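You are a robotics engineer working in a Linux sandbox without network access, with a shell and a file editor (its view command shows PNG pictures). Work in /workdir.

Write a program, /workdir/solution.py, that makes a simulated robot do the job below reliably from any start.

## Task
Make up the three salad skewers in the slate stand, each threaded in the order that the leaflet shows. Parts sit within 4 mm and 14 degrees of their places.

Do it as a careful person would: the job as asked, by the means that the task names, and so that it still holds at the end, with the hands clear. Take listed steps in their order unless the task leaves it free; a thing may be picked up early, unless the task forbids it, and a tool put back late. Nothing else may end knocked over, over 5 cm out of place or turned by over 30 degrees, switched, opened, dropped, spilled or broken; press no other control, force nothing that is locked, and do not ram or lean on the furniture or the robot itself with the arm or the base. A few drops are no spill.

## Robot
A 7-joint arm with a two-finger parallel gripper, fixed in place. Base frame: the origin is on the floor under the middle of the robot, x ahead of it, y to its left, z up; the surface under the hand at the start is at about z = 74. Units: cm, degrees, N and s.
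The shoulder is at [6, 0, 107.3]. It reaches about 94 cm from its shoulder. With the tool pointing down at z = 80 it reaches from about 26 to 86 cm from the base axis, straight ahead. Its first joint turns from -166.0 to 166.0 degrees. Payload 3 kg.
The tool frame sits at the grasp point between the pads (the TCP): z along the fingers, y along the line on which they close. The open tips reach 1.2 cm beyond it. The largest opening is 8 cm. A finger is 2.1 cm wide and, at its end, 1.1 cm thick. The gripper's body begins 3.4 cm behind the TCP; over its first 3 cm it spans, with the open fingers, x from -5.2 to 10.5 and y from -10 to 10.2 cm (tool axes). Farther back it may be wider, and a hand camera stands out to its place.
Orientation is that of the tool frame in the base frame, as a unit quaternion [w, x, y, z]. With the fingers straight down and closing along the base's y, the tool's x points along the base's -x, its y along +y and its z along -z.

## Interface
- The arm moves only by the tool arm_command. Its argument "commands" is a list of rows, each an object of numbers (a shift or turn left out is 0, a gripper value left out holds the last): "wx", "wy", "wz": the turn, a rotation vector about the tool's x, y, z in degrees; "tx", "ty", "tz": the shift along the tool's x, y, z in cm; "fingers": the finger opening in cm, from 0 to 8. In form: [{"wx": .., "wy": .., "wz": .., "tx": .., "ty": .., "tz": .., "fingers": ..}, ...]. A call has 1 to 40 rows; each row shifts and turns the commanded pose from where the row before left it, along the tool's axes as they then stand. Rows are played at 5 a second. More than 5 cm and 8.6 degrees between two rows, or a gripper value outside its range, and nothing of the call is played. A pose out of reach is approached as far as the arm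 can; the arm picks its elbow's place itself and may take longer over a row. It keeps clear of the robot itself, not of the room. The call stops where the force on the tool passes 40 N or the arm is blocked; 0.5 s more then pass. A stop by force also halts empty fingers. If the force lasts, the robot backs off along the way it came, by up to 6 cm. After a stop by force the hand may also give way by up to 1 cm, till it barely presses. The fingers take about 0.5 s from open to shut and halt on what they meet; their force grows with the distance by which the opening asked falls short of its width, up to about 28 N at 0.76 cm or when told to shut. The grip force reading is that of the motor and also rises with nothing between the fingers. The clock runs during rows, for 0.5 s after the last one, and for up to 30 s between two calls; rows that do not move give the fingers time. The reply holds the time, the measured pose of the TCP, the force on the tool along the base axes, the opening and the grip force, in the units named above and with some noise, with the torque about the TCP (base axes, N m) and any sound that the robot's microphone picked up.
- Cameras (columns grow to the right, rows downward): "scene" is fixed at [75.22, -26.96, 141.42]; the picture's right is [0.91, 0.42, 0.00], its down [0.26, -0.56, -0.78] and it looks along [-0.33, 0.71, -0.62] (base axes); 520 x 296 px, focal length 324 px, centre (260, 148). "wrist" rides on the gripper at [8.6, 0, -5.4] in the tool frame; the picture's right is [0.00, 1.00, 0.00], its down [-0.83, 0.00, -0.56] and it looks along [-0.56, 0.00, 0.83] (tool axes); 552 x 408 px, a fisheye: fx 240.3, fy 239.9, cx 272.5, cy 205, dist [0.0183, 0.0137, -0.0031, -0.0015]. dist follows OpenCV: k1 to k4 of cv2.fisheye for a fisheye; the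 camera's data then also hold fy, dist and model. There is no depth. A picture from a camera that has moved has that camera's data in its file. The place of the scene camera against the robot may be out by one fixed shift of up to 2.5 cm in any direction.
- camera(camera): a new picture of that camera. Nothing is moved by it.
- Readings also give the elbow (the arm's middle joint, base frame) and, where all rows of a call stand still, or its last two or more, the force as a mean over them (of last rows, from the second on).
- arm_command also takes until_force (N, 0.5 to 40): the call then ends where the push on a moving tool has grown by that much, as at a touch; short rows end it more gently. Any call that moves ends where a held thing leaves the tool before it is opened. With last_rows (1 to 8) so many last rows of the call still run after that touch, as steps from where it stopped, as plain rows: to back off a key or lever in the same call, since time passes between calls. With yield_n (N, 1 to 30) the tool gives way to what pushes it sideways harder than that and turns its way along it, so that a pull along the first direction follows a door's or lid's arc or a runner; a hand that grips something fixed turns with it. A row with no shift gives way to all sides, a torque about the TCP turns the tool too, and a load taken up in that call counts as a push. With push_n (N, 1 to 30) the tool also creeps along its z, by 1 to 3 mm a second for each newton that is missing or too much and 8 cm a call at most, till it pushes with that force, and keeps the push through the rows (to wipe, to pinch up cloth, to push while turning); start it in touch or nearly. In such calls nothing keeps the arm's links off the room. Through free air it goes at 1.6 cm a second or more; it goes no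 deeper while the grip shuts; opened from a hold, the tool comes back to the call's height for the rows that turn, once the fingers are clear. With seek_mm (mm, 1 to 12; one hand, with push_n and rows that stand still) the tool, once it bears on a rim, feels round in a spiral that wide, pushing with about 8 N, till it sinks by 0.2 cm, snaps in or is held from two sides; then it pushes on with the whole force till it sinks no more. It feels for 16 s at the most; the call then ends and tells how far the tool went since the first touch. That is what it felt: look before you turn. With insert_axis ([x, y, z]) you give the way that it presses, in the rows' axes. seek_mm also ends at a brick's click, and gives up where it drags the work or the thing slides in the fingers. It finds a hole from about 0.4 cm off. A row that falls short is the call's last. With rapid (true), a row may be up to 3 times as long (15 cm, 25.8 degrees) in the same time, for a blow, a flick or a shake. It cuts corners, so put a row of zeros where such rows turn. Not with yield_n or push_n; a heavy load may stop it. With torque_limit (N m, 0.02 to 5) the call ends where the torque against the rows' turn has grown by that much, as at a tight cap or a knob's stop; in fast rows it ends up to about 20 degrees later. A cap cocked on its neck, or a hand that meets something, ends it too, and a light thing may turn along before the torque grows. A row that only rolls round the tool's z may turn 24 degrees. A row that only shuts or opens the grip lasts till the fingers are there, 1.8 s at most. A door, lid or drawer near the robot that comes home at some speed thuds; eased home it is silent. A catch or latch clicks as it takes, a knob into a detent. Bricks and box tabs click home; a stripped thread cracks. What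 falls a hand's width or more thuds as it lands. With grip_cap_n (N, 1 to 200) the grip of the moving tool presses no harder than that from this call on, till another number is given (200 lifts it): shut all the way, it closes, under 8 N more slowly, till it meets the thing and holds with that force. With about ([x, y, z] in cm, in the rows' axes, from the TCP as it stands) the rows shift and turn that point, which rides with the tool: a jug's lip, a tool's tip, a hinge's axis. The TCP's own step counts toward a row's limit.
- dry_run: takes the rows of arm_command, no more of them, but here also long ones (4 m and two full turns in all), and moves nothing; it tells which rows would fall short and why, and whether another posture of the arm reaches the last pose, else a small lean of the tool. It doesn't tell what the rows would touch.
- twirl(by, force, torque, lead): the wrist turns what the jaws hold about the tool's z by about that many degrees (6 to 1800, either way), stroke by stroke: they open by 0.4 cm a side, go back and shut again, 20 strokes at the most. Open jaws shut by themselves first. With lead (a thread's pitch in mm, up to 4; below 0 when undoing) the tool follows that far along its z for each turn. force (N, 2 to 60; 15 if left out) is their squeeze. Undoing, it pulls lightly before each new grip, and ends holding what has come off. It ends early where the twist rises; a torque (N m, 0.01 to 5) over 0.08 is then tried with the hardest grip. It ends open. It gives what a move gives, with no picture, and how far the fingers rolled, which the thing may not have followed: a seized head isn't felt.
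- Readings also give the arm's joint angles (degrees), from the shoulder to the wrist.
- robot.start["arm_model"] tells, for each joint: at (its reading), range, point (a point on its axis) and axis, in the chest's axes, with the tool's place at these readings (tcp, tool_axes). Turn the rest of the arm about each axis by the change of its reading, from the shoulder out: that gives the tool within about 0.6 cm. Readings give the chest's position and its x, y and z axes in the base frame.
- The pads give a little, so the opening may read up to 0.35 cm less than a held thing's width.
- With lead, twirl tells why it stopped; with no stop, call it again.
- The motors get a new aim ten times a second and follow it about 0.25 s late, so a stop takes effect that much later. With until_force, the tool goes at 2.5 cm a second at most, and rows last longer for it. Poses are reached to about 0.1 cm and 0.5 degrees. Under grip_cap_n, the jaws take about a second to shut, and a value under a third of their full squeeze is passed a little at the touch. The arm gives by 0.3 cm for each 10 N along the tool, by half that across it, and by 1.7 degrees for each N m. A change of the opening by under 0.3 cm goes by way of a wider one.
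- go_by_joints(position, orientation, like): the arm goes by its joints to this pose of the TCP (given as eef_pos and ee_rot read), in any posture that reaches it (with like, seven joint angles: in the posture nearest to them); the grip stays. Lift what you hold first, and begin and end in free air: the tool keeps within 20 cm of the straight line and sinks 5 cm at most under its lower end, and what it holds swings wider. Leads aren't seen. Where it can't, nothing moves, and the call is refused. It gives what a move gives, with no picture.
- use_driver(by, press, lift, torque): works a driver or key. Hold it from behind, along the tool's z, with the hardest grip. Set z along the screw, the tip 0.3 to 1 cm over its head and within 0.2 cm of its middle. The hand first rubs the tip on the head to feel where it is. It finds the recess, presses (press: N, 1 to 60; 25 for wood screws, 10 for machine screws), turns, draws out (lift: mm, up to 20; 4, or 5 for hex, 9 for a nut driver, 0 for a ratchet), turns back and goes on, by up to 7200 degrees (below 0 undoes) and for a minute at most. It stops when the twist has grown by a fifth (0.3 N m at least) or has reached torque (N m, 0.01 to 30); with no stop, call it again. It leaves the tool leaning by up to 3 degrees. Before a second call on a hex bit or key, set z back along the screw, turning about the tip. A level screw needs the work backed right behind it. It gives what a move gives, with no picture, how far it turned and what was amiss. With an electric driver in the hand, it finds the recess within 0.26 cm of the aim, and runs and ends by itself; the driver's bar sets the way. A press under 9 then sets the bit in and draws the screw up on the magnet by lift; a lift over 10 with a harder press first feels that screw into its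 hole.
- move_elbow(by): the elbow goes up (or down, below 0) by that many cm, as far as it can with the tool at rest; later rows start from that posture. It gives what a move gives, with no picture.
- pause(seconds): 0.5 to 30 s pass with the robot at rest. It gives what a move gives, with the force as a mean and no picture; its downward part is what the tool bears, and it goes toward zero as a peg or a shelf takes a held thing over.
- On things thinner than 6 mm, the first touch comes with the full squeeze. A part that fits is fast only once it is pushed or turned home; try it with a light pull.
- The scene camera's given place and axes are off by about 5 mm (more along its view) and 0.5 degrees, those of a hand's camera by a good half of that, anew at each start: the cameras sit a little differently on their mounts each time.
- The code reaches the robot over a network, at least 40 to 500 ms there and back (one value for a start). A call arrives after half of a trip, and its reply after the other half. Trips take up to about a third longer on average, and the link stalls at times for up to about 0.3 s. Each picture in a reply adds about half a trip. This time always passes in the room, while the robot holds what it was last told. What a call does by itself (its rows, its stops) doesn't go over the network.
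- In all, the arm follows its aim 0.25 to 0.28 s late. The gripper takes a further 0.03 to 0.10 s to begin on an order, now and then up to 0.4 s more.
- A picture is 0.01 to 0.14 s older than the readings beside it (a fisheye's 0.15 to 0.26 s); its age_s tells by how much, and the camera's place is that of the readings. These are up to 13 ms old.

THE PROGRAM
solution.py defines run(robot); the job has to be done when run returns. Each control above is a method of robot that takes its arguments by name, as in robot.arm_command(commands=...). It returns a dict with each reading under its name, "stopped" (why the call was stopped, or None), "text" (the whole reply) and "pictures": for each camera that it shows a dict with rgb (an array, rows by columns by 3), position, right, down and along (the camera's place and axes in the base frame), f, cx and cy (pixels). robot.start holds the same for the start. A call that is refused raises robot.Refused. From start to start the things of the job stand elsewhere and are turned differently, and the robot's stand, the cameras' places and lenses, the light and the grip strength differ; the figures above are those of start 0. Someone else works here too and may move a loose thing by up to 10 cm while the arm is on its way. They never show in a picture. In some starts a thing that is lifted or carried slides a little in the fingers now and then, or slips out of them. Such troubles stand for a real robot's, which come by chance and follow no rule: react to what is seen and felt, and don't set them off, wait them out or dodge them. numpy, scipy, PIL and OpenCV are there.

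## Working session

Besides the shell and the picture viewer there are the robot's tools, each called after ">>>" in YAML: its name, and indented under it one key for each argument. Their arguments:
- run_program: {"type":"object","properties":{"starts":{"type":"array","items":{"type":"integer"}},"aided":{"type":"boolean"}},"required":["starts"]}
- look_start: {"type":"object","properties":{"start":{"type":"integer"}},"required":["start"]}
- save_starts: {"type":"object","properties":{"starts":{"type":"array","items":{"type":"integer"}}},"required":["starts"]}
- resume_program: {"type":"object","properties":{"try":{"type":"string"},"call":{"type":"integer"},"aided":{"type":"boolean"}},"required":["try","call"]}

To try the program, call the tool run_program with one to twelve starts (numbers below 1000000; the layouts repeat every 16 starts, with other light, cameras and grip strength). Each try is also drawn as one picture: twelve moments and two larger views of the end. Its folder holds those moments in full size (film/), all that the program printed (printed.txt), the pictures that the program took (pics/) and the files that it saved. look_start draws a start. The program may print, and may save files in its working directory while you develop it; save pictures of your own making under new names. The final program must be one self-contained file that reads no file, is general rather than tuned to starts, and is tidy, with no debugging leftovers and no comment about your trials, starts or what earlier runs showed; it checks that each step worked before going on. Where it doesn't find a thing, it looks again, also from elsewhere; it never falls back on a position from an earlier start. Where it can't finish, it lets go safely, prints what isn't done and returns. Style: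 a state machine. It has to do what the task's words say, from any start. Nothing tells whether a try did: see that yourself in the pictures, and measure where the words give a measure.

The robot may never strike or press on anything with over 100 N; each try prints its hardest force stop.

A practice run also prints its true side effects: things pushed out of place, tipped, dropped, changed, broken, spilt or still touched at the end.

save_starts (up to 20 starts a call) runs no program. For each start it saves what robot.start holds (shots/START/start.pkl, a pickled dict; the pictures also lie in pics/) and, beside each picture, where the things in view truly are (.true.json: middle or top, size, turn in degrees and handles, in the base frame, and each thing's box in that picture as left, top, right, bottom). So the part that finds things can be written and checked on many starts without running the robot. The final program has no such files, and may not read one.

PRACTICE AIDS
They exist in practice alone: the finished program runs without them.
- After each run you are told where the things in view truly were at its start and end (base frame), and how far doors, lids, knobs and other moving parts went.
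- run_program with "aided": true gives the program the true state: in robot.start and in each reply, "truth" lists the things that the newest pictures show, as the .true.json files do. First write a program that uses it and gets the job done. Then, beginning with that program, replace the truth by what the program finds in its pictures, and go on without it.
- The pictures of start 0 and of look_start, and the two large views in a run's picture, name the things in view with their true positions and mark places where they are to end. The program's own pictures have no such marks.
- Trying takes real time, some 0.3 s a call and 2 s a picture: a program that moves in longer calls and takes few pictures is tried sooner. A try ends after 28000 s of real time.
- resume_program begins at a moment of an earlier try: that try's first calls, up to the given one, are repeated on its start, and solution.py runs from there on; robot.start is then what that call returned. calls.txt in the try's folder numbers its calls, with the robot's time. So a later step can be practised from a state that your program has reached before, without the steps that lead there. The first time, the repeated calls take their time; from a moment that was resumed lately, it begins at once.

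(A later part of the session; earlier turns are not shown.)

```bash
cd /workdir; cat src/g_job.py
```

```text
# ---------------------------------------------------------------- the job

FOOD_GRIP = 10                      # N
TOUCH = 2.5                         # N
EMPTY_GAP = 0.08                    # fingers that shut further hold nothing
MOST_LEAN = 0.25                    # of a finished skewer's top piece from its socket
MOST_TROUBLES = 10                  # on the way to one skewer or piece
MOST_STATES = 400
STAND_LOOKS = ((-80, 0, 25.5), (-40, -30, 25), (0, -25, 25), (70, -10, 25), (130, 0, 25.5))    # yaw, pitch, distance
SURVEY_LOOKS = ((-19, 0, 97, 70, 0), (-22, 4, 97, 0, 0), (-14, -3, 97, 0, 0), (0, 8, 100, 0, -10),
                (16, -2, 100, 0, 0), (18, 12, 100, 0, -10), (34, 10, 100, 0, -10), (34, -4, 100, 0, 0),
                (46, 4, 100, 0, -10))                           # along and across the stand, z, yaw, pitch
WORK_MIDDLE, WORK_HALF = (15, 13), (50, 29)                     # along and across the stand
SEARCH_COLUMNS, SEARCH_ROWS = range(-28, 57, 12), range(-11, 26, 12)
SOCKET_SEARCH = ((0, 0, 0), (0.15, 0, 0), (-0.15, 0, 0), (0, 0.14, 0), (0, -0.14, 0), (0, 0, 0), (0.15, 0.14, 0),
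                 (0.15, -0.14, 0), (-0.15, 0.14, 0), (-0.15, -0.14, 0), (0.3, 0, 0), (-0.3, 0, 0), (0, 0.28, 0),
                 (0, -0.28, 0), (0, 0, 10), (0, 0, -10), (0, 0, 20), (0, 0, -20), (0.45, 0, 0), (-0.45, 0, 0))
BORE_SEARCH = ((0, 0, 0), (0.17, 0, 0), (-0.17, 0, 0), (0, 0.15, 0), (0, -0.15, 0), (0.34, 0, 0),
               (-0.34, 0, 0))                                   # both: shift ahead, shift to the left, twist
ROD_IN_VIEW = np.array([1.5, 0.0, 4.5])                         # a tip's place in the tool frame for a look


class Job:
    """A state machine: each state is a method that gives the next state, or raises Trouble."""

    def __init__(self, robot):
        self.robot = robot
        self.arm = Arm(robot)
        self.scene = Scene()
        self.socket = 0             # that is worked on
        self.target = None          # the piece that is worked on
        self.held = None            # a piece or a skewer, in the tool frame
        self.put_pitch = 0.0        # at which the held piece can be set down
        self.slot = None            # of the holder, from which the held skewer came
        self.searched = False       # closely, since the last survey
        self.troubles = 0

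    def run(self):
        state = self.find_stand
        for _ in range(MOST_STATES):
            try:
                state = state()
            except (Trouble, self.robot.Refused, ValueError, cv2.error) as trouble:     # the last two: a fit broke down
                print(f"{state.__name__}: {trouble}")
                self.troubles += 1
                state = self.recover
            if state is None or self.troubles > MOST_TROUBLES + (3 if self.held else 0):
                break
        self.finish()

    # ------------------------------------------------------------ moving and looking

    def go(self, goals, above=0.0, openings=None):
        """Go to the first of these poses that the arm can reach, or stop above it; gives its index."""
        arm = self.arm
        arm.raise_elbow()
        for index, goal in enumerate(goals):
            opening = None if openings is None else openings[index]
            load = finger_points(arm.gap, opening or arm.gap)
            if self.held:
                load = np.vstack([load, self.held.balls()])
            way = route(arm.pose, raised(goal, above), self.scene.solids(), load)
            if way and arm.can_follow(way + [goal]):
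                arm.follow(way, opening=opening)
                return index
        raise Trouble("no free way for the arm")

    def look_from(self, goals):
        self.go(goals, openings=None if self.held else [8.0] * len(goals))
        return self.arm.look()

    def free_poses(self, poses, extra_cost=0.0):
        return poses[ranked(poses, strain(poses, self.arm.pose, self.scene.solids()) + extra_cost)]

    def rod_views(self, skewer, row_yaw, pitches, variation):
        """Two views of a standing skewer: first slantwise, then square to its row."""
        for sides in (np.array([35, 145, 215, 325]) + variation, np.array([90, 270])):
            yaw, pitch = combinations(row_yaw + sides, np.array(pitches, float))
            wanted = pose_with(ROD_IN_VIEW, skewer.tip, yaw, pitch)
            poses = within_reach(wanted)
            cost = np.abs(pitch) / 15 + norm(poses - wanted) + np.abs(wrap(yaw - azimuth(poses))) / 100
            yield self.look_from(self.free_poses(poses, cost))

    def look_at_rod(self, skewer, row_yaw, stack=(), pitches=(0, -15, 15)):
        """Measure a standing skewer with a stack of pieces on it; gives it, or None, and the last view."""
        bare_from = HANDLE_LENGTH + 0.4 + sum(piece.kind.height for piece in stack)
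        stacked = [piece.solid() for pieces in self.scene.stacks for piece in pieces]
        for variation in (0, -25):
            views, screens = [], []
            for view in self.rod_views(skewer, row_yaw, pitches, variation):
                views.append(view)
                screens.append(stacked + ([self.arm.in_world(self.held).solid()] if self.held else []))
            measured = measure_skewer(views, skewer, bare_from, screens) or skewer_through(views, skewer, stack)
            if measured:
                break
        return measured, views[-1]

    def lower(self, depth, step):
        """Go down till the hand rests on something; gives how far it went."""
        start = self.arm.position[2]
        for _ in range(5):
            z = self.arm.position[2]
            rest = z - (start - depth)
            if rest < 0.2 or not self.arm.shift(-rest * UP, step, until_force=TOUCH) or z - self.arm.position[2] < 0.12:
                break
        return start - self.arm.position[2]

    def lower_to(self, goal, step):
        """Go down to a pose from above it; gives how far short of it the hand stays."""
        self.arm.trim(at_height(goal, self.arm.position[2]), within=0.08)
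        depth = self.arm.position[2] - goal[2]
        return depth - self.lower(depth, step)

    def feel_in(self, point, target, pitch, hops, hover, depth, enough):
        """Lower a point of the held thing onto a target, hop by hop, till it sinks in; tells whether it did."""
        yaw = self.arm.pose[3]
        for ahead, left, twist in hops:
            aim = target + hover * UP + ahead * heading(yaw) + left * heading(yaw + 90)
            self.arm.follow([pose_with(point, aim, yaw + twist, pitch)], step=1.0)
            self.arm.trim(aim, point)
            sunk = self.lower(hover + depth, 0.17) - hover
            LOG("feel", float(ahead), float(left), float(twist), sunk, depth)
            if sunk > enough:
                self.arm.trim(at_height(aim, self.arm.place(point)[2]), point, within=0.1)
                return True
            self.lift(sunk + hover)
            if sunk < -0.7:
                raise Trouble("the held thing touches too early")
        return False

    def hover_skewer(self, slot):
        """Bring the held skewer upright over a slot, with its handle along it; gives the hand's pitch."""
        pitch = upright_pitch(self.held.axes[:, 2])
        yaws = slot.yaw - bearing(tool_axes(0.0, pitch) @ self.held.axes[:, 0]) + np.array([0, 180])
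        if self.troubles:
            self.go(self.free_poses(pose_with(self.held.foot, slot.point(0, 2), yaws, pitch)), above=6.0)
            self.feel_slide(slot.top[2])
        self.go(self.free_poses(pose_with(self.held.foot, slot.top, yaws, pitch)), above=6.0)
        return pitch

    def feel_slide(self, level):
        """Touch down on a level surface to learn how far the skewer has slid in the fingers."""
        sunk = self.lower(self.arm.place(self.held.foot)[2] - level + 1.0, 0.17)
        slide = self.arm.place(self.held.foot)[2] - level
        LOG("slide", float(slide))
        self.held = replace(self.held, middle=self.held.middle - slide * self.held.axes[:, 2])
        self.lift(sunk)

    def stick_in(self, slot, pitch):
        if not self.feel_in(self.held.foot, slot.top, pitch, SOCKET_SEARCH, 3.0, slot.top[2] - FOOT_Z, enough=1.1):
            raise Trouble("the handle doesn't find its slot")
        self.let_go(2.5, 5.0)

    def lift(self, height):
        self.arm.follow([raised(self.arm.pose, height)], step=1.5)

    def let_go(self, opening, height):
        if self.arm.gap < EMPTY_GAP:
            raise Trouble("the fingers are empty")
        self.arm.grip(opening, FOOD_GRIP)
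        self.held = None
        self.lift(height)

    # ------------------------------------------------------------ states: finding the things

    def wide_views(self):
        yield self.arm.look()
        yield View(self.robot.camera(camera="scene")["pictures"]["scene"])
        for yaw in (45, 70, 20, 95, -5, -30, -55, -80):
            yield self.look_from([pose(at_height(45 * heading(yaw), CLEAR_Z), yaw)])

    def find_stand(self):
        z = COUNTER_Z + PLATE_HEIGHT
        stand = next(filter(None, (find_stand(view, z) for view in self.wide_views())), None)
        if not stand:
            raise Trouble("the stand doesn't show")
        front = stand.yaw + 90 + 5 * self.troubles
        views = [self.look_from([looking_at(stand.top, front, 0, 30)])]
        stand = find_stand(views[0], z) or stand
        for yaw, pitch, distance in STAND_LOOKS:
            views.append(self.look_from([looking_at(stand.top, front + yaw, pitch, distance)]))
        result = calibrate(views, stand)
        if not result:
            raise Trouble("the stand's sockets don't show plainly")
        self.arm.mount, self.scene.stand = result
        return self.survey

    def survey(self):
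        scene, stand = self.scene, self.scene.stand
        front = stand.yaw + 90 + 5 * self.troubles
        views = [self.look_from([within_reach(unwound(pose(at_height(stand.point(u, v), z), front + yaw, pitch)))])
                 for u, v, z, yaw, pitch in SURVEY_LOOKS]
        if None in scene.planted:
            scene.holder = find_block(views[:4], stand.point(-23, 5), stand.yaw + 90, (14, 14, 90), HOLDER_SIZE)
            scene.spare = [Skewer.standing(scene.holder.point(k * HOLDER_PITCH), scene.holder.along)
                           for k in (-1, 0, 1) if scene.holder]
        scene.leaflet = find_leaflet(views[1:2] + views[3:6], stand.point(9, 29), stand.yaw) or scene.leaflet
        scene.board = find_block(views[2:], stand.point(33, 4), stand.yaw, (13, 13, 30), BOARD_SIZE) or scene.board
        if not scene.is_mapped():
            raise Trouble("the holder, the leaflet or the board doesn't show")
        scene.loose, self.searched = scene.spot(views, stand.point(*WORK_MIDDLE), WORK_HALF), False
        LOG("survey", [(piece.name[:3], round(float(piece.doubt), 2)) for piece in scene.loose])
        return self.choose

    def close_survey(self):
        """Views from low over all of the counter that the arm can reach."""
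        scene, views = self.scene, []
        for row, v in enumerate(SEARCH_ROWS):
            for u in SEARCH_COLUMNS[::(-1) ** row]:
                place = scene.stand.point(u + self.troubles, v)
                place[2] = floor_height(place, scene.platforms()) + 1.0
                with contextlib.suppress(Trouble):
                    views.append(self.look_from(lookouts(scene, self.arm.pose, place, views[-1:])))
        if not views:
            raise Trouble("the hand can't get near the counter")
        return views

    def search(self):
        scene, lacking = self.scene, self.scene.lacking()
        seen = scene.spot(self.close_survey(), scene.stand.point(*WORK_MIDDLE), WORK_HALF, perched=True)
        LOG("search", dict(lacking), [(piece.name[:3], piece.middle, round(float(piece.doubt), 2)) for piece in seen])
        seen = [piece for piece in seen if piece.name in lacking or not is_perched(piece)]
        scene.loose = seen + [old for old in scene.likely() if all(norm(old.middle - new.middle) > 1.5 for new in seen)]
        self.searched = True
        return self.choose

    def choose(self):
        scene = self.scene
        if scene.lacking() and not self.searched:
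            return self.search
        cramped = [piece for piece in scene.likely() if scene.is_cramped(piece) and not piece.tries]
        if cramped and not any(scene.planted) and self.troubles < 4:
            self.target = cramped[0]        # goes onto the board before any skewer is in the way
            return self.find_piece
        if None in scene.planted:
            self.socket = scene.planted.index(None)
            return self.take_skewer
        heights = [len(stack) for stack in scene.stacks]
        if min(heights) < len(LAYERS):
            self.socket = heights.index(min(heights))
            name = LAYERS[min(heights)][self.socket]
            candidates = [piece for piece in scene.loose if piece.name == name]
            if not candidates:
                raise Trouble(f"no {name} is in sight")
            self.target = min(candidates, key=lambda piece: piece.doubt + 0.2 * piece.tries - 0.4 * is_perched(piece))
            return self.find_piece
        if False in scene.approved:
            self.socket = scene.approved.index(False)
            return self.inspect
        return None

    # ------------------------------------------------------------ states: a skewer

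    def take_skewer(self):
        arm, scene = self.arm, self.scene
        if not scene.spare:
            raise Trouble("no skewer shows in the holder")
        guess = min(scene.spare, key=lambda skewer: norm(skewer.tip - SHOULDER))
        seen, _ = self.look_at_rod(guess, scene.holder.yaw)
        if not seen:
            scene.spare.remove(guess)
            return self.take_skewer
        skewer = Skewer.standing(seen.point(SKEWER_LENGTH - 3.5), scene.holder.along)    # the pads will set it upright
        yaw, pitch, depth = combinations(scene.holder.yaw + ROD_FACETS, np.arange(-35, 11, 5.0), (2.6, 2.1, 1.6))
        poses = pose_with(np.zeros(3), skewer.point(SKEWER_LENGTH - depth[:, None]), yaw, pitch)
        poses = self.free_poses(poses, np.abs(pitch) / 10 - 3 * depth)
        goal = poses[self.go(poses, above=4.0, openings=[2.0] * len(poses))]
        if self.lower_to(goal, 0.5) > 0.4:
            raise Trouble("the hand met something over the holder")
        arm.trim(goal[:3])
        arm.grip(0.0)
        scene.spare.remove(guess)
        if not EMPTY_GAP < arm.gap < 0.6:
            raise Trouble("the fingers missed the skewer")
        self.held, self.slot = arm.in_hand(skewer), replace(scene.holder, top=at_height(skewer.foot, scene.holder.top[2]))
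        self.lift(6.5)
        return self.plant_skewer

    def plant_skewer(self):
        arm, socket = self.arm, self.scene.socket(self.socket)
        pitch = self.hover_skewer(socket)
        view = arm.look()
        pixel = plate_pixel(view, self.scene.stand, self.socket)
        if pixel is None or norm(view.on_level(pixel, socket.top[2]) - socket.top) > 0.3:
            raise Trouble("the socket isn't where it was")
        held = measure_held_skewer(view.relative_to(arm.position, arm.axes), self.held)
        if not held:
            raise Trouble("the held skewer doesn't show")
        LOG("skewer", self.held.foot, held.foot - self.held.foot, held.tip - self.held.tip)
        self.held = held
        self.stick_in(socket, pitch)
        return self.check_skewer

    def return_skewer(self):
        self.stick_in(self.slot, self.hover_skewer(self.slot))
        return self.survey if any(self.scene.planted) else self.find_stand

    def check_skewer(self):
        scene = self.scene
        scene.planted[self.socket] = Skewer.standing(scene.socket(self.socket).top, scene.stand.along)
        scene.planted[self.socket], _ = self.look_at_rod(scene.planted[self.socket], scene.stand.yaw)
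        if not scene.planted[self.socket]:
            raise Trouble("the skewer doesn't stand in its socket")
        self.troubles = 0
        return self.choose

    # ------------------------------------------------------------ states: a piece

    def find_piece(self):
        scene, guess = self.scene, self.target
        guess.tries += 1
        views = []
        for count in (2, 4):
            while len(views) < count:
                views.append(self.look_from(lookouts(scene, self.arm.pose, guess.middle, views)))
            seen = scene.spot(views, guess.middle, (12, 12), is_perched(guess))
            near = [piece for piece in seen if piece.name == guess.name and norm(piece.middle - guess.middle) < 2]
            piece = near and measure_upright(views, guess.name, near[0].middle)
            if piece or not near:
                break
        else:
            piece = measure_tilted(views, guess.name, near[0].middle)
        scene.note(seen, guess)
        if not near or not piece and near[0].doubt > 0.25:
            scene.loose.remove(guess)
            LOG("gone", guess.name, guess.middle, near and near[0].doubt)
            return self.choose
        if not piece:
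            raise Trouble(f"can't tell how the {guess.name} lies")
        guess.middle, guess.axes, guess.doubt = scene.rested(piece), piece.axes, 0.0
        scene.make_room(guess)
        LOG("piece", guess.name, guess.middle, guess.tilt, len(views), bore_evidence(views, piece))
        return self.take_piece

    def take_piece(self):
        arm, scene, piece = self.arm, self.scene, self.target
        options = grasps(scene, arm.pose, piece)
        grasp = options[self.go([g.pose for g in options], above=4.0, openings=[g.opening for g in options])]
        LOG("grasp", grasp.pose, grasp.opening, grasp.put_pitch)
        view = arm.look()
        if outline_match(view, piece, edge_pixels(view, piece, 0.35), within=5) < 0.4:
            raise Trouble(f"the {piece.name} has moved")
        if self.lower_to(grasp.pose, 0.4) > 0.3:
            scene.bumps.append(grasp.pose)
            raise Trouble(f"the fingers met something beside the {piece.name}")
        held = arm.in_hand(piece)
        arm.grip(0.0, FOOD_GRIP)
        if not (-0.5 if grasp.square else -1.4) < arm.gap - held.width(np.eye(3)[1]) < 0.3 or arm.gap < 0.8:
            arm.grip(grasp.opening, FOOD_GRIP)
            raise Trouble(f"the fingers missed the {piece.name}")
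        self.held, self.put_pitch = held, grasp.put_pitch
        scene.loose.remove(piece)
        self.lift(3.0)
        return self.thread if np.isnan(grasp.put_pitch) and all(scene.planted) else self.set_down

    def set_down(self):
        arm, scene = self.arm, self.scene
        pitch = upright_pitch(self.held.bore) if np.isnan(self.put_pitch) else self.put_pitch
        poses = resting_poses(scene, arm.pose, self.held, pitch)
        goal = poses[self.go(poses, above=3.0)]
        LOG("put", goal)
        if self.lower_to(goal, 0.25) > 1.0:
            scene.loose.append(replace(arm.in_world(self.held), middle=at_height(goal, scene.board.top[2] + 1)))
            raise Trouble("the board isn't clear there")
        self.target = arm.in_world(self.held)
        scene.loose.append(self.target)
        self.let_go(arm.gap + 1.5, 4.0)
        if self.target.tries > 6:
            raise Trouble(f"the {self.target.name} won't stand upright")
        return self.find_piece if all(scene.planted) else self.choose

    def thread(self):
        arm, scene, socket = self.arm, self.scene, self.socket
        name, height = self.held.name, self.held.kind.height
        skewer, view = self.look_at_rod(scene.planted[socket], scene.stand.yaw, scene.stacks[socket],
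                                        pitches=[upright_pitch(self.held.bore)])
        held = measure_held(view.relative_to(arm.position, arm.axes), self.held)
        if not skewer or not held:
            raise Trouble(f"the rod or the held {name} doesn't show")
        LOG("rod", skewer.tip - scene.socket(socket).top, "held", self.held.middle, held.middle - self.held.middle, np.degrees(Rotation.from_matrix(held.axes @ self.held.axes.T).as_rotvec()))
        scene.planted[socket], self.held = skewer, held
        mouth, pitch = held.middle + held.bore * height / 2, upright_pitch(held.bore)
        depth = threading_depth(scene, pose_with(mouth, skewer.tip, arm.pose[3], pitch), scene.seat(socket, name))
        if not self.feel_in(mouth, skewer.tip, pitch, BORE_SEARCH, 1.3, depth, enough=height):
            raise Trouble(f"the tip doesn't find the bore of the {name}")
        self.target = held
        self.let_go(arm.gap + 2.0, TIP_Z + 4 - arm.position[2])
        return self.check_piece

    def check_piece(self):
        scene = self.scene
        seat = scene.seat(self.socket, self.target.name)
        shares = [coverage(self.arm.look(), seat)]
        if shares[0] < 0.5 or self.troubles:
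            views = self.rod_views(scene.planted[self.socket], scene.stand.yaw, (0, -15, 15), 0)
            shares += [coverage(view, seat) for view in views]
        LOG("check", np.array(shares))
        if min(shares[-2:]) < 0.45:
            raise Trouble(f"the {seat.name} isn't on its skewer")
        scene.stacks[self.socket].append(seat)
        self.troubles = 0
        return self.choose

    # ------------------------------------------------------------ states: a finished skewer

    def inspect(self):
        """The top piece is at its height only if all below it are there, and over the socket only if the rod is upright."""
        scene, socket = self.scene, self.scene.socket(self.socket)
        top, skewer = scene.stacks[self.socket][-1], scene.planted[self.socket]
        views = list(self.rod_views(skewer, socket.yaw, (0, -15, 15), -10 * (self.troubles % 3)))
        top = measure_upright(views, top.name, top.middle, with_bore=False)
        if not top or abs(top.middle[2] - scene.stacks[self.socket][-1].middle[2]) > 0.5:
            raise Trouble("the top piece isn't at its height")
        lean = (top.middle - socket.top) @ socket.across
        LOG("inspect", top.name, float((top.middle - socket.top) @ socket.along), float(lean), float(top.middle[2] - scene.stacks[self.socket][-1].middle[2]))
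        if abs(lean) > MOST_LEAN + 0.03 * self.troubles:
            self.troubles += 1
            return self.straighten
        scene.approved[self.socket] = True
        self.troubles = 0
        return self.choose

    def straighten(self):
        """Pinch the tip of a skewer that leans in its socket, so that it stands on its handle again."""
        socket = self.scene.socket(self.socket)
        tip = at_height(socket.top, TIP_Z - 0.2)
        poses = self.free_poses(pose_with(np.zeros(3), tip, socket.yaw + ROD_FACETS, 0.0))
        goal = poses[self.go(poses, above=3.5, openings=[3.5] * len(poses))]
        if self.lower_to(goal, 0.4) > 0.4:
            raise Trouble("the hand met something over the skewer")
        self.arm.trim(goal[:3])
        self.arm.grip(0.0, FOOD_GRIP / 2)
        self.let_go(2.5, 4.0)
        return self.inspect

    # ------------------------------------------------------------ after a trouble, and the end

    def recover(self):
        arm, scene = self.arm, self.scene
        arm.play([{"tx": 0.0}] * 5)
        slipped = self.held if arm.gap < EMPTY_GAP else None
        if slipped or not self.held and arm.gap < 1:
            self.held = None
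            arm.grip(2.5)
        arm.rise(TIP_Z + 4)
        arm.untwist()
        if isinstance(slipped, Piece) and all(scene.planted) and norm((arm.position - scene.planted[self.socket].tip)[:2]) < 2:
            self.target = slipped           # it may have fallen onto its skewer
            return self.check_piece
        if isinstance(self.held, Skewer):
            return self.plant_skewer if self.troubles % 2 else self.return_skewer
        if self.held:
            return self.set_down
        if not scene.stand:
            return self.find_stand
        return self.survey if slipped or self.troubles % 2 == 0 or not scene.is_mapped() else self.choose

    def finish(self):
        with contextlib.suppress(Trouble, self.robot.Refused):
            if self.held:
                self.lower(self.arm.position[2] - COUNTER_Z, 0.5)
                self.arm.grip(min(self.arm.gap + 2.0, 8.0))
            self.arm.rise(CLEAR_Z)
        for index, side in enumerate(("left", "middle", "right")):
            missing = ["the skewer"] * (not self.scene.planted[index])
            missing += [layer[index] for layer in LAYERS[len(self.scene.stacks[index]):]]
            if missing:
                print(f"Not done: the {side} socket lacks {', '.join(missing)}.")
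            elif not self.scene.approved[index]:
                print(f"Not done: the {side} skewer could not be confirmed complete and upright.")
        if all(self.scene.approved):
            print("The three skewers are made up.")


def run(robot):
    Job(robot).run()
```

```bash
cd /workdir; cat src/a_base.py src/d_fine.py
```

```text
"""Make up three salad skewers in the slate stand, in the order of the leaflet.

Units are cm, degrees and N, in the robot's base frame.
"""
import collections
import contextlib
import copy
import functools
import itertools
from dataclasses import dataclass, field, replace

import cv2
import numpy as np
from scipy import ndimage
from scipy.optimize import least_squares
from scipy.spatial.transform import Rotation

# The leaflet: steps 3 to 7, each from the left skewer to the right one.
LAYERS = (
    ("cucumber", "carrot", "cheese"),
    ("cheese", "tomato", "olive"),
    ("tomato", "cucumber", "carrot"),
    ("carrot", "olive", "cucumber"),
    ("olive", "cheese", "tomato"),
)

COUNTER_Z = 74.0
STAND_SIZE = (24.8, 7.8, 3.2)
PLATE_SIZE = (2.8, 1.6)
PLATE_HEIGHT = 3.3
SOCKET_PITCH = 8.0
BOARD_SIZE = (29.7, 29.7, 1.2)
HOLDER_SIZE = (14.0, 6.0, 3.4)
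HOLDER_PITCH = 4.5
LEAFLET_SIZE = (42.0, 30.0)
LEAFLET_LEAN = 30.0
PANEL_SIZE = (18.3, 5.8)            # the leaflet's black view from above
PANEL_PLACE = (10.0, -10.5)         # from the leaflet's middle
PANEL_Z = COUNTER_Z + 4.4
SKEWER_LENGTH = 15.0
HANDLE_LENGTH = 4.0
FOOT_Z = COUNTER_Z + 1.0            # of a skewer in the holder or in the stand
TIP_Z = FOOT_Z + SKEWER_LENGTH
ROD_RADIUS = 0.15
ROD_FACETS = 11.25 * np.array([-1, 1, 15, 17])      # from the handle's faces to the nearest flats of the 16-sided rod

UP = np.array([0.0, 0.0, 1.0])


# ---------------------------------------------------------------- geometry

def unit(v):
    v = np.asarray(v, float)
    return v / (np.linalg.norm(v, axis=-1, keepdims=True) + 1e-12)


def norm(v):
    return np.linalg.norm(v, axis=-1)


def heading(degrees):
    a = np.radians(degrees)
    return np.stack([np.cos(a), np.sin(a), np.zeros_like(a)], -1)


def bearing(v):
    return float(np.degrees(np.arctan2(v[1], v[0])))


def wrap(angle, period=360.0):
    return (angle + period / 2) % period - period / 2


def turn(rotation_vector_degrees):
    return Rotation.from_rotvec(np.radians(rotation_vector_degrees)).as_matrix()


def moved(thing, origin, axes):
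    """A thing that is given in a frame with this origin and these axes, in the outer frame."""
    return replace(thing, middle=origin + axes @ thing.middle, axes=axes @ thing.axes)


def at_height(point, z):
    return np.array([point[0], point[1], z], float)


def ramp(x, none, full):
    return np.clip((x - none) / (full - none), 0, 1)


def grid(us, vs):
    u, v = np.meshgrid(us, vs)
    return u[..., None], v[..., None]


def span(half, step):
    n = int(round(half / step))
    return np.arange(-n, n + 1) * step


def combinations(*values):
    """One array for each list of values; together they run through all combinations."""
    return [a.ravel() for a in np.meshgrid(*values, indexing="ij")]


def best_on_grid(score, guess, halves, steps, rivals=8):
    """The values with the highest score(values, fineness): a coarse grid, then finer ones around its peaks."""
    def scores_around(middle, halves, fineness):
        tries = middle + np.stack(combinations(*map(span, halves, steps * fineness)), -1)
        parts = np.array_split(tries, len(tries) // 2000 + 1)
        return tries, np.concatenate([score(part, fineness) for part in parts])

    steps = np.array(steps, float)
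    coarse, heights = scores_around(np.array(guess, float), halves, 1.0)
    results = []
    for _ in range(rivals):
        best = coarse[heights.argmax()]
        heights[(np.abs(coarse - best) < 2.5 * steps).all(1)] = -np.inf
        for fineness in (1 / 3, 1 / 9):
            tries, scores = scores_around(best, 3 * fineness * steps, fineness)
            best = tries[scores.argmax()]
        results.append((best, scores.max()))
    return max(results, key=lambda result: result[1])


@dataclass
class Solid:
    """A box that is in the way of the hand or of the eye."""
    middle: np.ndarray
    axes: np.ndarray
    half: np.ndarray

    def distance(self, points):
        q = np.abs((points - self.middle) @ self.axes) - self.half
        return norm(np.maximum(q, 0)) + np.minimum(q.max(-1), 0)

    def hides(self, points, eye):
        start = (eye - self.middle) @ self.axes
        way = (points - eye) @ self.axes + 1e-9
        a, b = (-self.half - start) / way, (self.half - start) / way
        enter, leave = np.minimum(a, b).max(-1), np.maximum(a, b).min(-1)
        return (enter < leave) & (enter < 1) & (leave > 0)


@dataclass
class Block:
    """An upright box, given by the middle of its top face."""
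    top: np.ndarray
    yaw: float
    size: tuple

    @property
    def along(self):
        return heading(self.yaw)

    @property
    def across(self):
        return heading(self.yaw + 90)

    def point(self, u, v=0.0):
        return self.top + u * self.along + v * self.across

    def solid(self, margin=0.0):
        half = np.array(self.size) / 2
        return Solid(self.top - half[2] * UP, np.array([self.along, self.across, UP]).T, half + margin)

    def outside(self, points):
        """How far points lie outside its outline, seen from above; below 0 inside."""
        d = np.asarray(points) - self.top
        u = np.abs(d @ self.along) - self.size[0] / 2
        v = np.abs(d @ self.across) - self.size[1] / 2
        return np.hypot(np.maximum(u, 0), np.maximum(v, 0)) + np.minimum(np.maximum(u, v), 0)


# ---------------------------------------------------------------- pictures

class View:
    """A picture with its camera's place; mount is the correction of that place."""

    def __init__(self, data, mount=None, gap=8.0):
        self.gap = gap
        self.raw = np.asarray(data["rgb"])[..., :3]
        self.focal = np.array([data["f"], data.get("fy", data["f"])], float)
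        self.centre = np.array([data["cx"], data["cy"]], float)
        self.dist = np.array(data["dist"], float) if data.get("model") == "fisheye" else None
        u, _, vt = np.linalg.svd(np.array([data["right"], data["down"], data["along"]], float).T)
        self.given = np.array(data["position"], float), u @ vt
        self.correct(np.zeros(6) if mount is None else mount)
        self.clipped = ramp(self.raw.astype(np.float32), 240, 250)
        self.rgb = self.white_balanced()
        h, s, v = hsv(self.rgb)
        self.hsv = h - self.clipped[..., 0] * ramp(s, 0.55, 0.7) * np.clip(h - 32, 0, 15), s, v     # orange clips to yellow
        self.tints = {}

    def correct(self, mount):
        origin, axes = self.given
        self.origin = origin + axes @ mount[:3]
        self.axes = axes @ turn(mount[3:])

    def relative_to(self, origin, axes):
        """The same picture, with the camera's place given in another frame."""
        view = copy.copy(self)
        view.origin, view.axes = (self.origin - origin) @ axes, axes.T @ self.axes
        return view

    def white_balanced(self):
        """The picture without its colour cast; a clipped channel counts as at least as bright as the others."""
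        rgb = self.raw.astype(np.float32)
        pixels = rgb[::3, ::3].reshape(-1, 3)
        high, low = pixels.max(1), pixels.min(1)
        grey = pixels[(high > 70) & (high < 245) & (high - low < 0.33 * high)]
        if len(grey) >= 200:
            rgb /= np.median(grey / grey.mean(1, keepdims=True), axis=0)
        return rgb + self.clipped * (rgb.max(-1, keepdims=True) - rgb)

    def bend(self, angle):
        return 1 + np.polyval(np.r_[self.dist[::-1], 0], angle * angle)

    def project(self, points):
        q = (np.asarray(points, float) - self.origin) @ self.axes
        if self.dist is None:
            scale = 1 / np.maximum(q[..., 2], 1e-3)
        else:
            r = np.hypot(q[..., 0], q[..., 1]) + 1e-9
            angle = np.minimum(np.arctan2(r, q[..., 2]), 1.6)
            scale = angle * self.bend(angle) / r
        return q[..., :2] * scale[..., None] * self.focal + self.centre

    def ray(self, pixels):
        xy = (np.asarray(pixels, float) - self.centre) / self.focal
        r = norm(xy) + 1e-9
        if self.dist is None:
            angle = np.arctan(r)
        else:
            angle = r
            for _ in range(6):
                angle = r / self.bend(angle)
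        q = np.concatenate([xy * (np.sin(angle) / r)[..., None], np.cos(angle)[..., None]], -1)
        return q @ self.axes.T

    def on_level(self, pixels, z):
        rays = self.ray(pixels)
        return self.origin + rays * ((z - self.origin[2]) / np.minimum(rays[..., 2], -1e-3))[..., None]

    def shows_pixels(self, uv):
        """Inside the lens's circle and clear of the hand."""
        height, width = self.raw.shape[:2]
        inside = (uv[..., 0] > 1) & (uv[..., 0] < width - 2) & (uv[..., 1] > 1) & (uv[..., 1] < height - 2)
        if self.dist is None:
            return inside
        x, y = np.moveaxis((uv - self.centre) / self.focal, -1, 0)
        return inside & (x * x + y * y < 1.22) & (y < 0.55) & ((y < 0.23) | (np.abs(x) < 0.042 * self.gap))

    def shows(self, points):
        return self.shows_pixels(self.project(points))

    def sample(self, points, image=None, smooth=False):
        return read_pixels(self.rgb if image is None else image, self.project(points), smooth)

    def tint(self, name):
        if name not in self.tints:
            self.tints[name] = KINDS[name].tint(self).astype(np.float32)
        return self.tints[name]


def read_pixels(image, pixels, smooth=False):
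    flat = pixels.reshape(-1, 2).astype(np.float32)
    padded = np.concatenate([flat, np.zeros((-len(flat) % 512, 2), np.float32)]).reshape(-1, 512, 2)
    values = cv2.remap(image, padded, None, cv2.INTER_CUBIC if smooth else cv2.INTER_LINEAR)
    return values.reshape((-1,) + image.shape[2:])[:len(flat)].reshape(pixels.shape[:-1] + image.shape[2:])


def hsv(rgb):
    """Hue in degrees from -60 to 300, saturation from 0 to 1, and value."""
    flat = np.maximum(np.asarray(rgb, np.float32), 0).reshape(-1, 1, 3)
    h, s, v = np.moveaxis(cv2.cvtColor(flat, cv2.COLOR_RGB2HSV).reshape(np.shape(rgb)), -1, 0)
    return np.where(h > 300, h - 360, h), s, v


def blobs(mask, least=1):
    """The pixels (column, row) of each connected patch of a mask."""
    labels, _ = ndimage.label(mask)
    found = []
    for k, box in enumerate(ndimage.find_objects(labels), 1):
        rows, cols = np.nonzero(labels[box] == k)
        if len(rows) >= least:
            found.append(np.stack([cols + box[1].start, rows + box[0].start], 1))
    return found


# ---------------------------------------------------------------- the exact lie of a piece

EDGE_RAYS = 60


@dataclass(eq=False)
class Piece:
    """A piece of food; the last column of axes runs along its bore."""
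    name: str
    middle: np.ndarray
    axes: np.ndarray = field(default_factory=lambda: np.eye(3))
    doubt: float = 0.0              # that it is there at all, from 0 to 1
    tries: int = 0

    @property
    def kind(self):
        return KINDS[self.name]

    @property
    def bore(self):
        return self.axes[:, 2] * (1 if self.axes[2, 2] >= 0 else -1)

    @property
    def tilt(self):
        return float(np.degrees(np.arccos(min(self.bore[2], 1.0))))

    def surface(self):
        return self.middle + surface_points(self.kind) @ self.axes.T

    def width(self, direction):
        return np.ptp(direction @ self.surface().T, axis=-1)

    def solid(self):
        kind = self.kind
        return Solid(self.middle, self.axes, np.array([kind.radius, kind.radius, kind.height / 2]))

    def distance(self, points):
        q = (points - self.middle) @ self.axes
        radius = norm(surface_points(self.kind)[:, :2]).max()
        d = np.stack([norm(q[..., :2]) - radius, np.abs(q[..., 2]) - self.kind.height / 2], -1)
        return norm(np.maximum(d, 0)) + np.minimum(d.max(-1), 0)

    def balls(self):
        return np.r_[self.middle, norm(surface_points(self.kind)).max()][None]

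    def changed(self, by):
        return replace(self, middle=self.middle + by[:3], axes=turn(by[3:]) @ self.axes)


@functools.lru_cache
def surface_points(kind):
    if kind.shape == "cube":
        return np.array(list(itertools.product((-1, 1), repeat=3))) * kind.radius
    levels = np.array([-1, 1] if kind.shape == "disc" else [-1, -0.8, -0.55, -0.28, 0, 0.28, 0.55, 0.8, 1])
    radii = np.sqrt(kind.radius ** 2 - (kind.radius ** 2 - kind.end_radius ** 2) * levels ** 2)
    return np.vstack([r * heading(np.arange(0, 360, 15.0)) + level * kind.height / 2 * UP
                      for r, level in zip(radii, levels)])


def upright_pitch(axis):
    """The pitch of the hand at which a line with this direction in the tool frame is upright."""
    return wrap(np.degrees(np.arctan2(axis[..., 0], axis[..., 2])), 180)


def axes_along(bore):
    side = unit(np.cross(bore, [0.62, 0.78, 0.09]))
    return np.stack([side, np.cross(bore, side), bore], -1)


def outside_outline(view, piece, pixels):
    """How many pixels each of these pixels lies outside the piece's outline in a view."""
    corners = view.project(piece.surface())
    corners = corners[cv2.convexHull(corners.astype(np.float32), returnPoints=False)[:, 0]]
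    sides = unit(np.roll(corners, -1, 0) - corners)
    normals = np.c_[sides[:, 1], -sides[:, 0]]
    return (pixels @ normals.T - (corners * normals).sum(1)).max(1)


def edge_pixels(view, piece, leeway):
    """The piece's edge as the view shows it, within so many cm of the outline that is expected."""
    middle = view.project(piece.middle)
    per_cm = view.focal[0] / norm(piece.middle - view.origin)
    radii = np.arange(0, (1.8 * piece.kind.radius + leeway) * per_cm + 6, 0.5)
    rays = heading(np.arange(EDGE_RAYS) * 360.0 / EDGE_RAYS)[:, None, :2]
    pixels = middle + rays * radii[:, None]
    tint = read_pixels(view.tint(piece.name), pixels)
    colour = np.log(read_pixels(view.rgb, pixels) + 25)
    step = norm(ndimage.gaussian_filter1d(colour, 1.2, axis=1, order=1))
    inner, outer = (ndimage.uniform_filter1d(np.roll(tint, shift, 1), 5, axis=1) for shift in (5, -5))
    near = np.abs(outside_outline(view, piece, pixels.reshape(-1, 2))).reshape(tint.shape) < leeway * per_cm
    strength = step * inner * (1 - 0.85 * outer) * near
    peak = strength.argmax(1)
    weights = (np.abs(np.arange(len(radii)) - peak[:, None]) <= 3) * step ** 2
    found = middle + rays[:, 0] * ((weights @ radii) / (weights.sum(1) + 1e-12))[:, None]
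    return found[(strength.max(1) > 0.03) & view.shows_pixels(found)]


def bore_contrast(view, mouths, normals):
    """How much darker than all around it a view is at places where a bore may open."""
    ring = heading(np.arange(0, 360, 30.0))
    marks = np.vstack([0.38 * ring, 0.11 * ring[::2]])
    shade = np.log(view.sample(mouths[..., None, :] + marks @ np.swapaxes(axes_along(normals), -1, -2), view.hsv[2]) + 8)
    return shade[..., :12].reshape(shade.shape[:-1] + (4, 3)).mean(-1).min(-1) - shade[..., 12:].mean(-1)


def facing_end(view, piece):
    """The mouth of the bore that is turned to the camera, its direction, and how squarely it is."""
    facing = piece.bore @ unit(view.origin - piece.middle)
    normal = piece.bore * np.sign(facing)
    return piece.middle + normal * piece.kind.height / 2, normal, abs(facing)


def bore_pixel(view, piece, leeway=0.35):
    """Where the bore's mouth shows, or None."""
    mouth, normal, facing = facing_end(view, piece)
    if facing < 0.25:
        return None
    u, v = grid(span(leeway, 0.035), span(leeway, 0.035))
    points = mouth + np.concatenate([u, v], -1) @ axes_along(normal)[:, :2].T
    contrast = bore_contrast(view, points, normal)
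    if contrast.max() < 0.08:
        return None
    weights = np.maximum(contrast - 0.6 * contrast.max(), 0)
    return view.project(np.tensordot(weights, points, 2) / weights.sum())


def fitted(piece, views, edges, mouths, trust):
    """The piece moved to match edges and mouths; trust is how far each of its six values may be off."""
    def errors(x):
        moved = piece.changed(x * trust)
        parts = [outside_outline(view, moved, edge) / 1.2 for view, edge in zip(views, edges)]
        parts += [np.tile(view.project(facing_end(view, moved)[0]) - uv, 4) / 0.8
                  for view, uv in zip(views, mouths) if uv is not None]
        return np.concatenate(parts + [x])

    trust = np.asarray(trust, float)
    fit = least_squares(errors, np.zeros(6), loss="cauchy", max_nfev=30, ftol=1e-4)
    return piece.changed(fit.x * trust), fit.cost


def likely_bore(views, piece):
    """The direction from a round piece's middle in which the views show a mouth most plainly."""
    k = np.arange(3000) + 0.5
    z = 1 - 2 * k / len(k)
    normals = heading(137.508 * k) * np.sqrt(1 - z * z)[:, None] + z[:, None] * UP
    scores = 0.0
    for view in views:
        facing = normals @ unit(view.origin - piece.middle)
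        ends = normals * np.sign(facing)[:, None]
        contrast = bore_contrast(view, piece.middle + ends * piece.kind.height / 2, ends)
        scores = scores + np.clip(contrast - 0.1, -0.1, 0.5) * ramp(np.abs(facing), 0.15, 0.4)
    return normals[scores.argmax()]


def outline_match(view, piece, edge, within=1.6):
    """The share of a piece's outline along which the view shows its edge, within so many pixels."""
    return (np.abs(outside_outline(view, piece, edge)) < within).sum() / EDGE_RAYS


def bore_evidence(views, piece):
    """From below 0 (views that face the bore show none) to 1 for each view that shows it plainly."""
    total = 0.0
    for view in views:
        mouth, normal, facing = facing_end(view, piece)
        if facing > 0.2:
            total += (np.clip(bore_contrast(view, mouth, normal), 0, 0.3) - 0.05) * 4 * ramp(facing, 0.2, 0.5)
    return total


def best_fit(views, starts, edges, trust, with_bore=False):
    results = []
    for start in starts:
        mouths = [bore_pixel(view, start) if with_bore else None for view in views]
        piece, cost = fitted(start, views, edges, mouths, trust)
        results.append((cost - (15 * bore_evidence(views, piece) if with_bore else 0), piece))
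    return min(results, key=lambda result: result[0])[1]


def measure_upright(views, name, place, with_bore=True):
    """The piece near a place, if it stands with its bore upright; else None."""
    trust = (1, 1, 0.5, 0.01, 0.01, 45)
    starts = [Piece(name, place, turn(yaw * UP)) for yaw in ((0, 30, 60) if name == "cheese" else (0,))]
    piece = best_fit(views, starts, [edge_pixels(view, starts[0], 1.0) for view in views], trust)
    edges = [edge_pixels(view, piece, 0.35) for view in views]
    piece = best_fit(views, [piece], edges, trust, with_bore)
    match = np.mean([outline_match(view, piece, edge) for view, edge in zip(views, edges)])
    if not with_bore:
        LOG("top match", float(match))
        return piece if match > 0.4 else None
    return piece if match > 0.62 and bore_evidence(views, piece) > 0.6 * len(views) else None


def measure_tilted(views, name, place):
    """The piece near a place, however it lies; None if the views show no such piece."""
    trust = (1, 1, 0.5, 45, 45, 45)
    flat = [turn(yaw * UP) for yaw in ((0, 30, 60) if name == "cheese" else (0,))]
    leaning = [turn(tilt * heading(yaw)) for tilt, yaws in ((90, range(0, 180, 45)), (40, range(0, 360, 90)))
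               for yaw in yaws]
    edges = [edge_pixels(view, Piece(name, place), 1.3) for view in views]
    piece = best_fit(views, [Piece(name, place, axes) for axes in flat + leaning], edges, trust)
    edges = [edge_pixels(view, piece, 0.35) for view in views]
    piece = best_fit(views, [piece], edges, trust)
    if name == "cheese":
        guesses = [np.roll(piece.axes, k, 1) for k in range(3)]
    else:
        guesses = [piece.axes, axes_along(likely_bore(views, piece))]
    piece = best_fit(views, [Piece(name, piece.middle, axes) for axes in guesses], edges, trust, with_bore=True)
    match = np.mean([outline_match(view, piece, edge) for view, edge in zip(views, edges)])
    return piece if match > 0.55 else None


def measure_held(view, piece):
    """A held piece, which may have slid along its bore, as a view in the tool's frame shows it; or None."""
    origin, level = np.zeros(3), turn(upright_pitch(piece.bore) * np.eye(3)[1])
    view, piece = view.relative_to(origin, level), moved(piece, origin, level.T)
    slid = [replace(piece, middle=piece.middle + slide * UP) for slide in np.arange(-0.1, 1.25, 0.1)]
    piece = max(slid, key=lambda guess: coverage(view, guess, 0.95) + outline_match(view, guess, edge_pixels(view, guess, 0.3)))
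    piece, _ = fitted(piece, [view], [edge_pixels(view, piece, 0.3)], [bore_pixel(view, piece)], (0, 0.3, 0.3, 0, 0, 2))
    return moved(piece, origin, level) if coverage(view, piece) > 0.4 else None


def coverage(view, piece, scale=0.7):
    """The share of the view's pixels inside a piece's outline that have its colour."""
    points = piece.middle + scale * (piece.surface() - piece.middle)
    return float(view.sample(points, view.tint(piece.name)).mean())


# ---------------------------------------------------------------- skewers

@dataclass(eq=False)
class Skewer:
    """The first column of axes runs across the flat handle, the last from the handle to the tip."""
    middle: np.ndarray
    axes: np.ndarray

    @classmethod
    def between(cls, foot, tip, flat):
        up = unit(tip - foot)
        flat = unit(flat - up * (flat @ up))
        return cls((foot + tip) / 2, np.stack([flat, np.cross(up, flat), up], -1))

    @classmethod
    def standing(cls, place, flat):
        return cls.between(at_height(place, FOOT_Z), at_height(place, TIP_Z), flat)

    def point(self, from_foot):
        return self.middle + (from_foot - SKEWER_LENGTH / 2) * self.axes[:, 2]

    @property
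    def foot(self):
        return self.point(0.0)

    @property
    def tip(self):
        return self.point(SKEWER_LENGTH)

    def solid(self):
        return Solid(self.middle, self.axes, np.array([0.3, 0.3, SKEWER_LENGTH / 2]))

    def balls(self):
        """The room that it needs when carried, also if it slides down in the fingers."""
        return np.array([np.r_[self.point(length), 0.7] for length in np.arange(-1.5, SKEWER_LENGTH)])


def rod_likeness(strip, radius):
    """For each pixel: how much an upright bar around it differs from both sides and has an edge on each."""
    def beside(image, shift):
        return np.roll(image, -shift, 1), np.roll(image, shift, 1)

    differs = np.minimum(*(norm(strip - side) for side in beside(strip, radius + 8)))
    edge = np.tanh(norm(ndimage.gaussian_filter(strip, (1.5, 1.5, 0), order=(0, 1, 0))) / 1.5)
    edged = np.mean(beside(edge, radius), 0) - np.mean(beside(edge, radius + 8), 0)
    return (ndimage.uniform_filter1d(np.tanh(differs / 20), 2 * radius + 1, axis=1) + edged) / 2


def rod_offsets(view, skewer, bare_from, screens):
    """A direction across the view, and how far that way the rod's foot and tip lie; None if no rod shows."""
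    cell = 0.025
    side = unit(np.cross(skewer.axes[:, 2], view.origin - skewer.tip))
    lengths = np.arange(bare_from, SKEWER_LENGTH - 0.7, 0.1)
    line = skewer.point(lengths[:, None])
    seen = view.shows(line)
    for screen in screens:
        seen &= ~screen.hides(line, view.origin)
    if seen.sum() < 10:
        return None
    across = span(1.8, cell)
    strip = view.sample(line[seen, None] + across[:, None] * side, smooth=True)
    bar = rod_likeness(strip, round(ROD_RADIUS / cell))
    foot, tip = grid(span(0.6, 0.05), span(1.2, cell))
    columns = (foot + (tip - foot) * lengths[seen] / SKEWER_LENGTH - across[0]) / cell
    scores = ndimage.map_coordinates(bar, np.broadcast_arrays(np.arange(len(bar)), columns), order=1).mean(-1)
    scores = scores - np.median(scores) - 0.25 * foot[..., 0] ** 2
    if scores.max() < 0.15:
        return None
    weights = np.maximum(scores - 0.9 * scores.max(), 0)[..., None]
    return side, np.array([(weights * end).sum() for end in (foot, tip)]) / weights.sum()


def measure_skewer(views, skewer, bare_from, screens):
    """A standing skewer as two views from different sides show it; None if one of them doesn't."""
    for _ in range(2):
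        found = [rod_offsets(view, skewer, bare_from, hiding) for view, hiding in zip(views, screens)]
        if any(f is None for f in found):
            return None
        sides, offsets = (np.array(column) for column in zip(*found))
        foot, tip = np.c_[np.linalg.lstsq(sides[:, :2], offsets, rcond=None)[0].T, np.zeros(2)]
        skewer = Skewer.between(skewer.foot + foot, skewer.tip + tip, skewer.axes[:, 0])
    return skewer


def skewer_through(views, skewer, stack):
    """A skewer with little bare rod, from the place of its top piece; None if that doesn't tell."""
    top = len(stack) > 2 and measure_upright(views, stack[-1].name, stack[-1].middle, with_bore=False)
    if not top or norm(top.middle - stack[-1].middle) > 0.8:
        return None
    return Skewer.between(skewer.foot, skewer.foot + SKEWER_LENGTH * unit(top.middle - skewer.foot), skewer.axes[:, 0])


def measure_held_skewer(view, skewer):
    """A held skewer as a view in the tool's frame shows it; None if it doesn't."""
    found = rod_offsets(view, skewer, 0.5, ())
    if not found:
        return None
    side, offsets = found
    return replace(skewer, middle=skewer.middle + offsets.mean() * side)
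```

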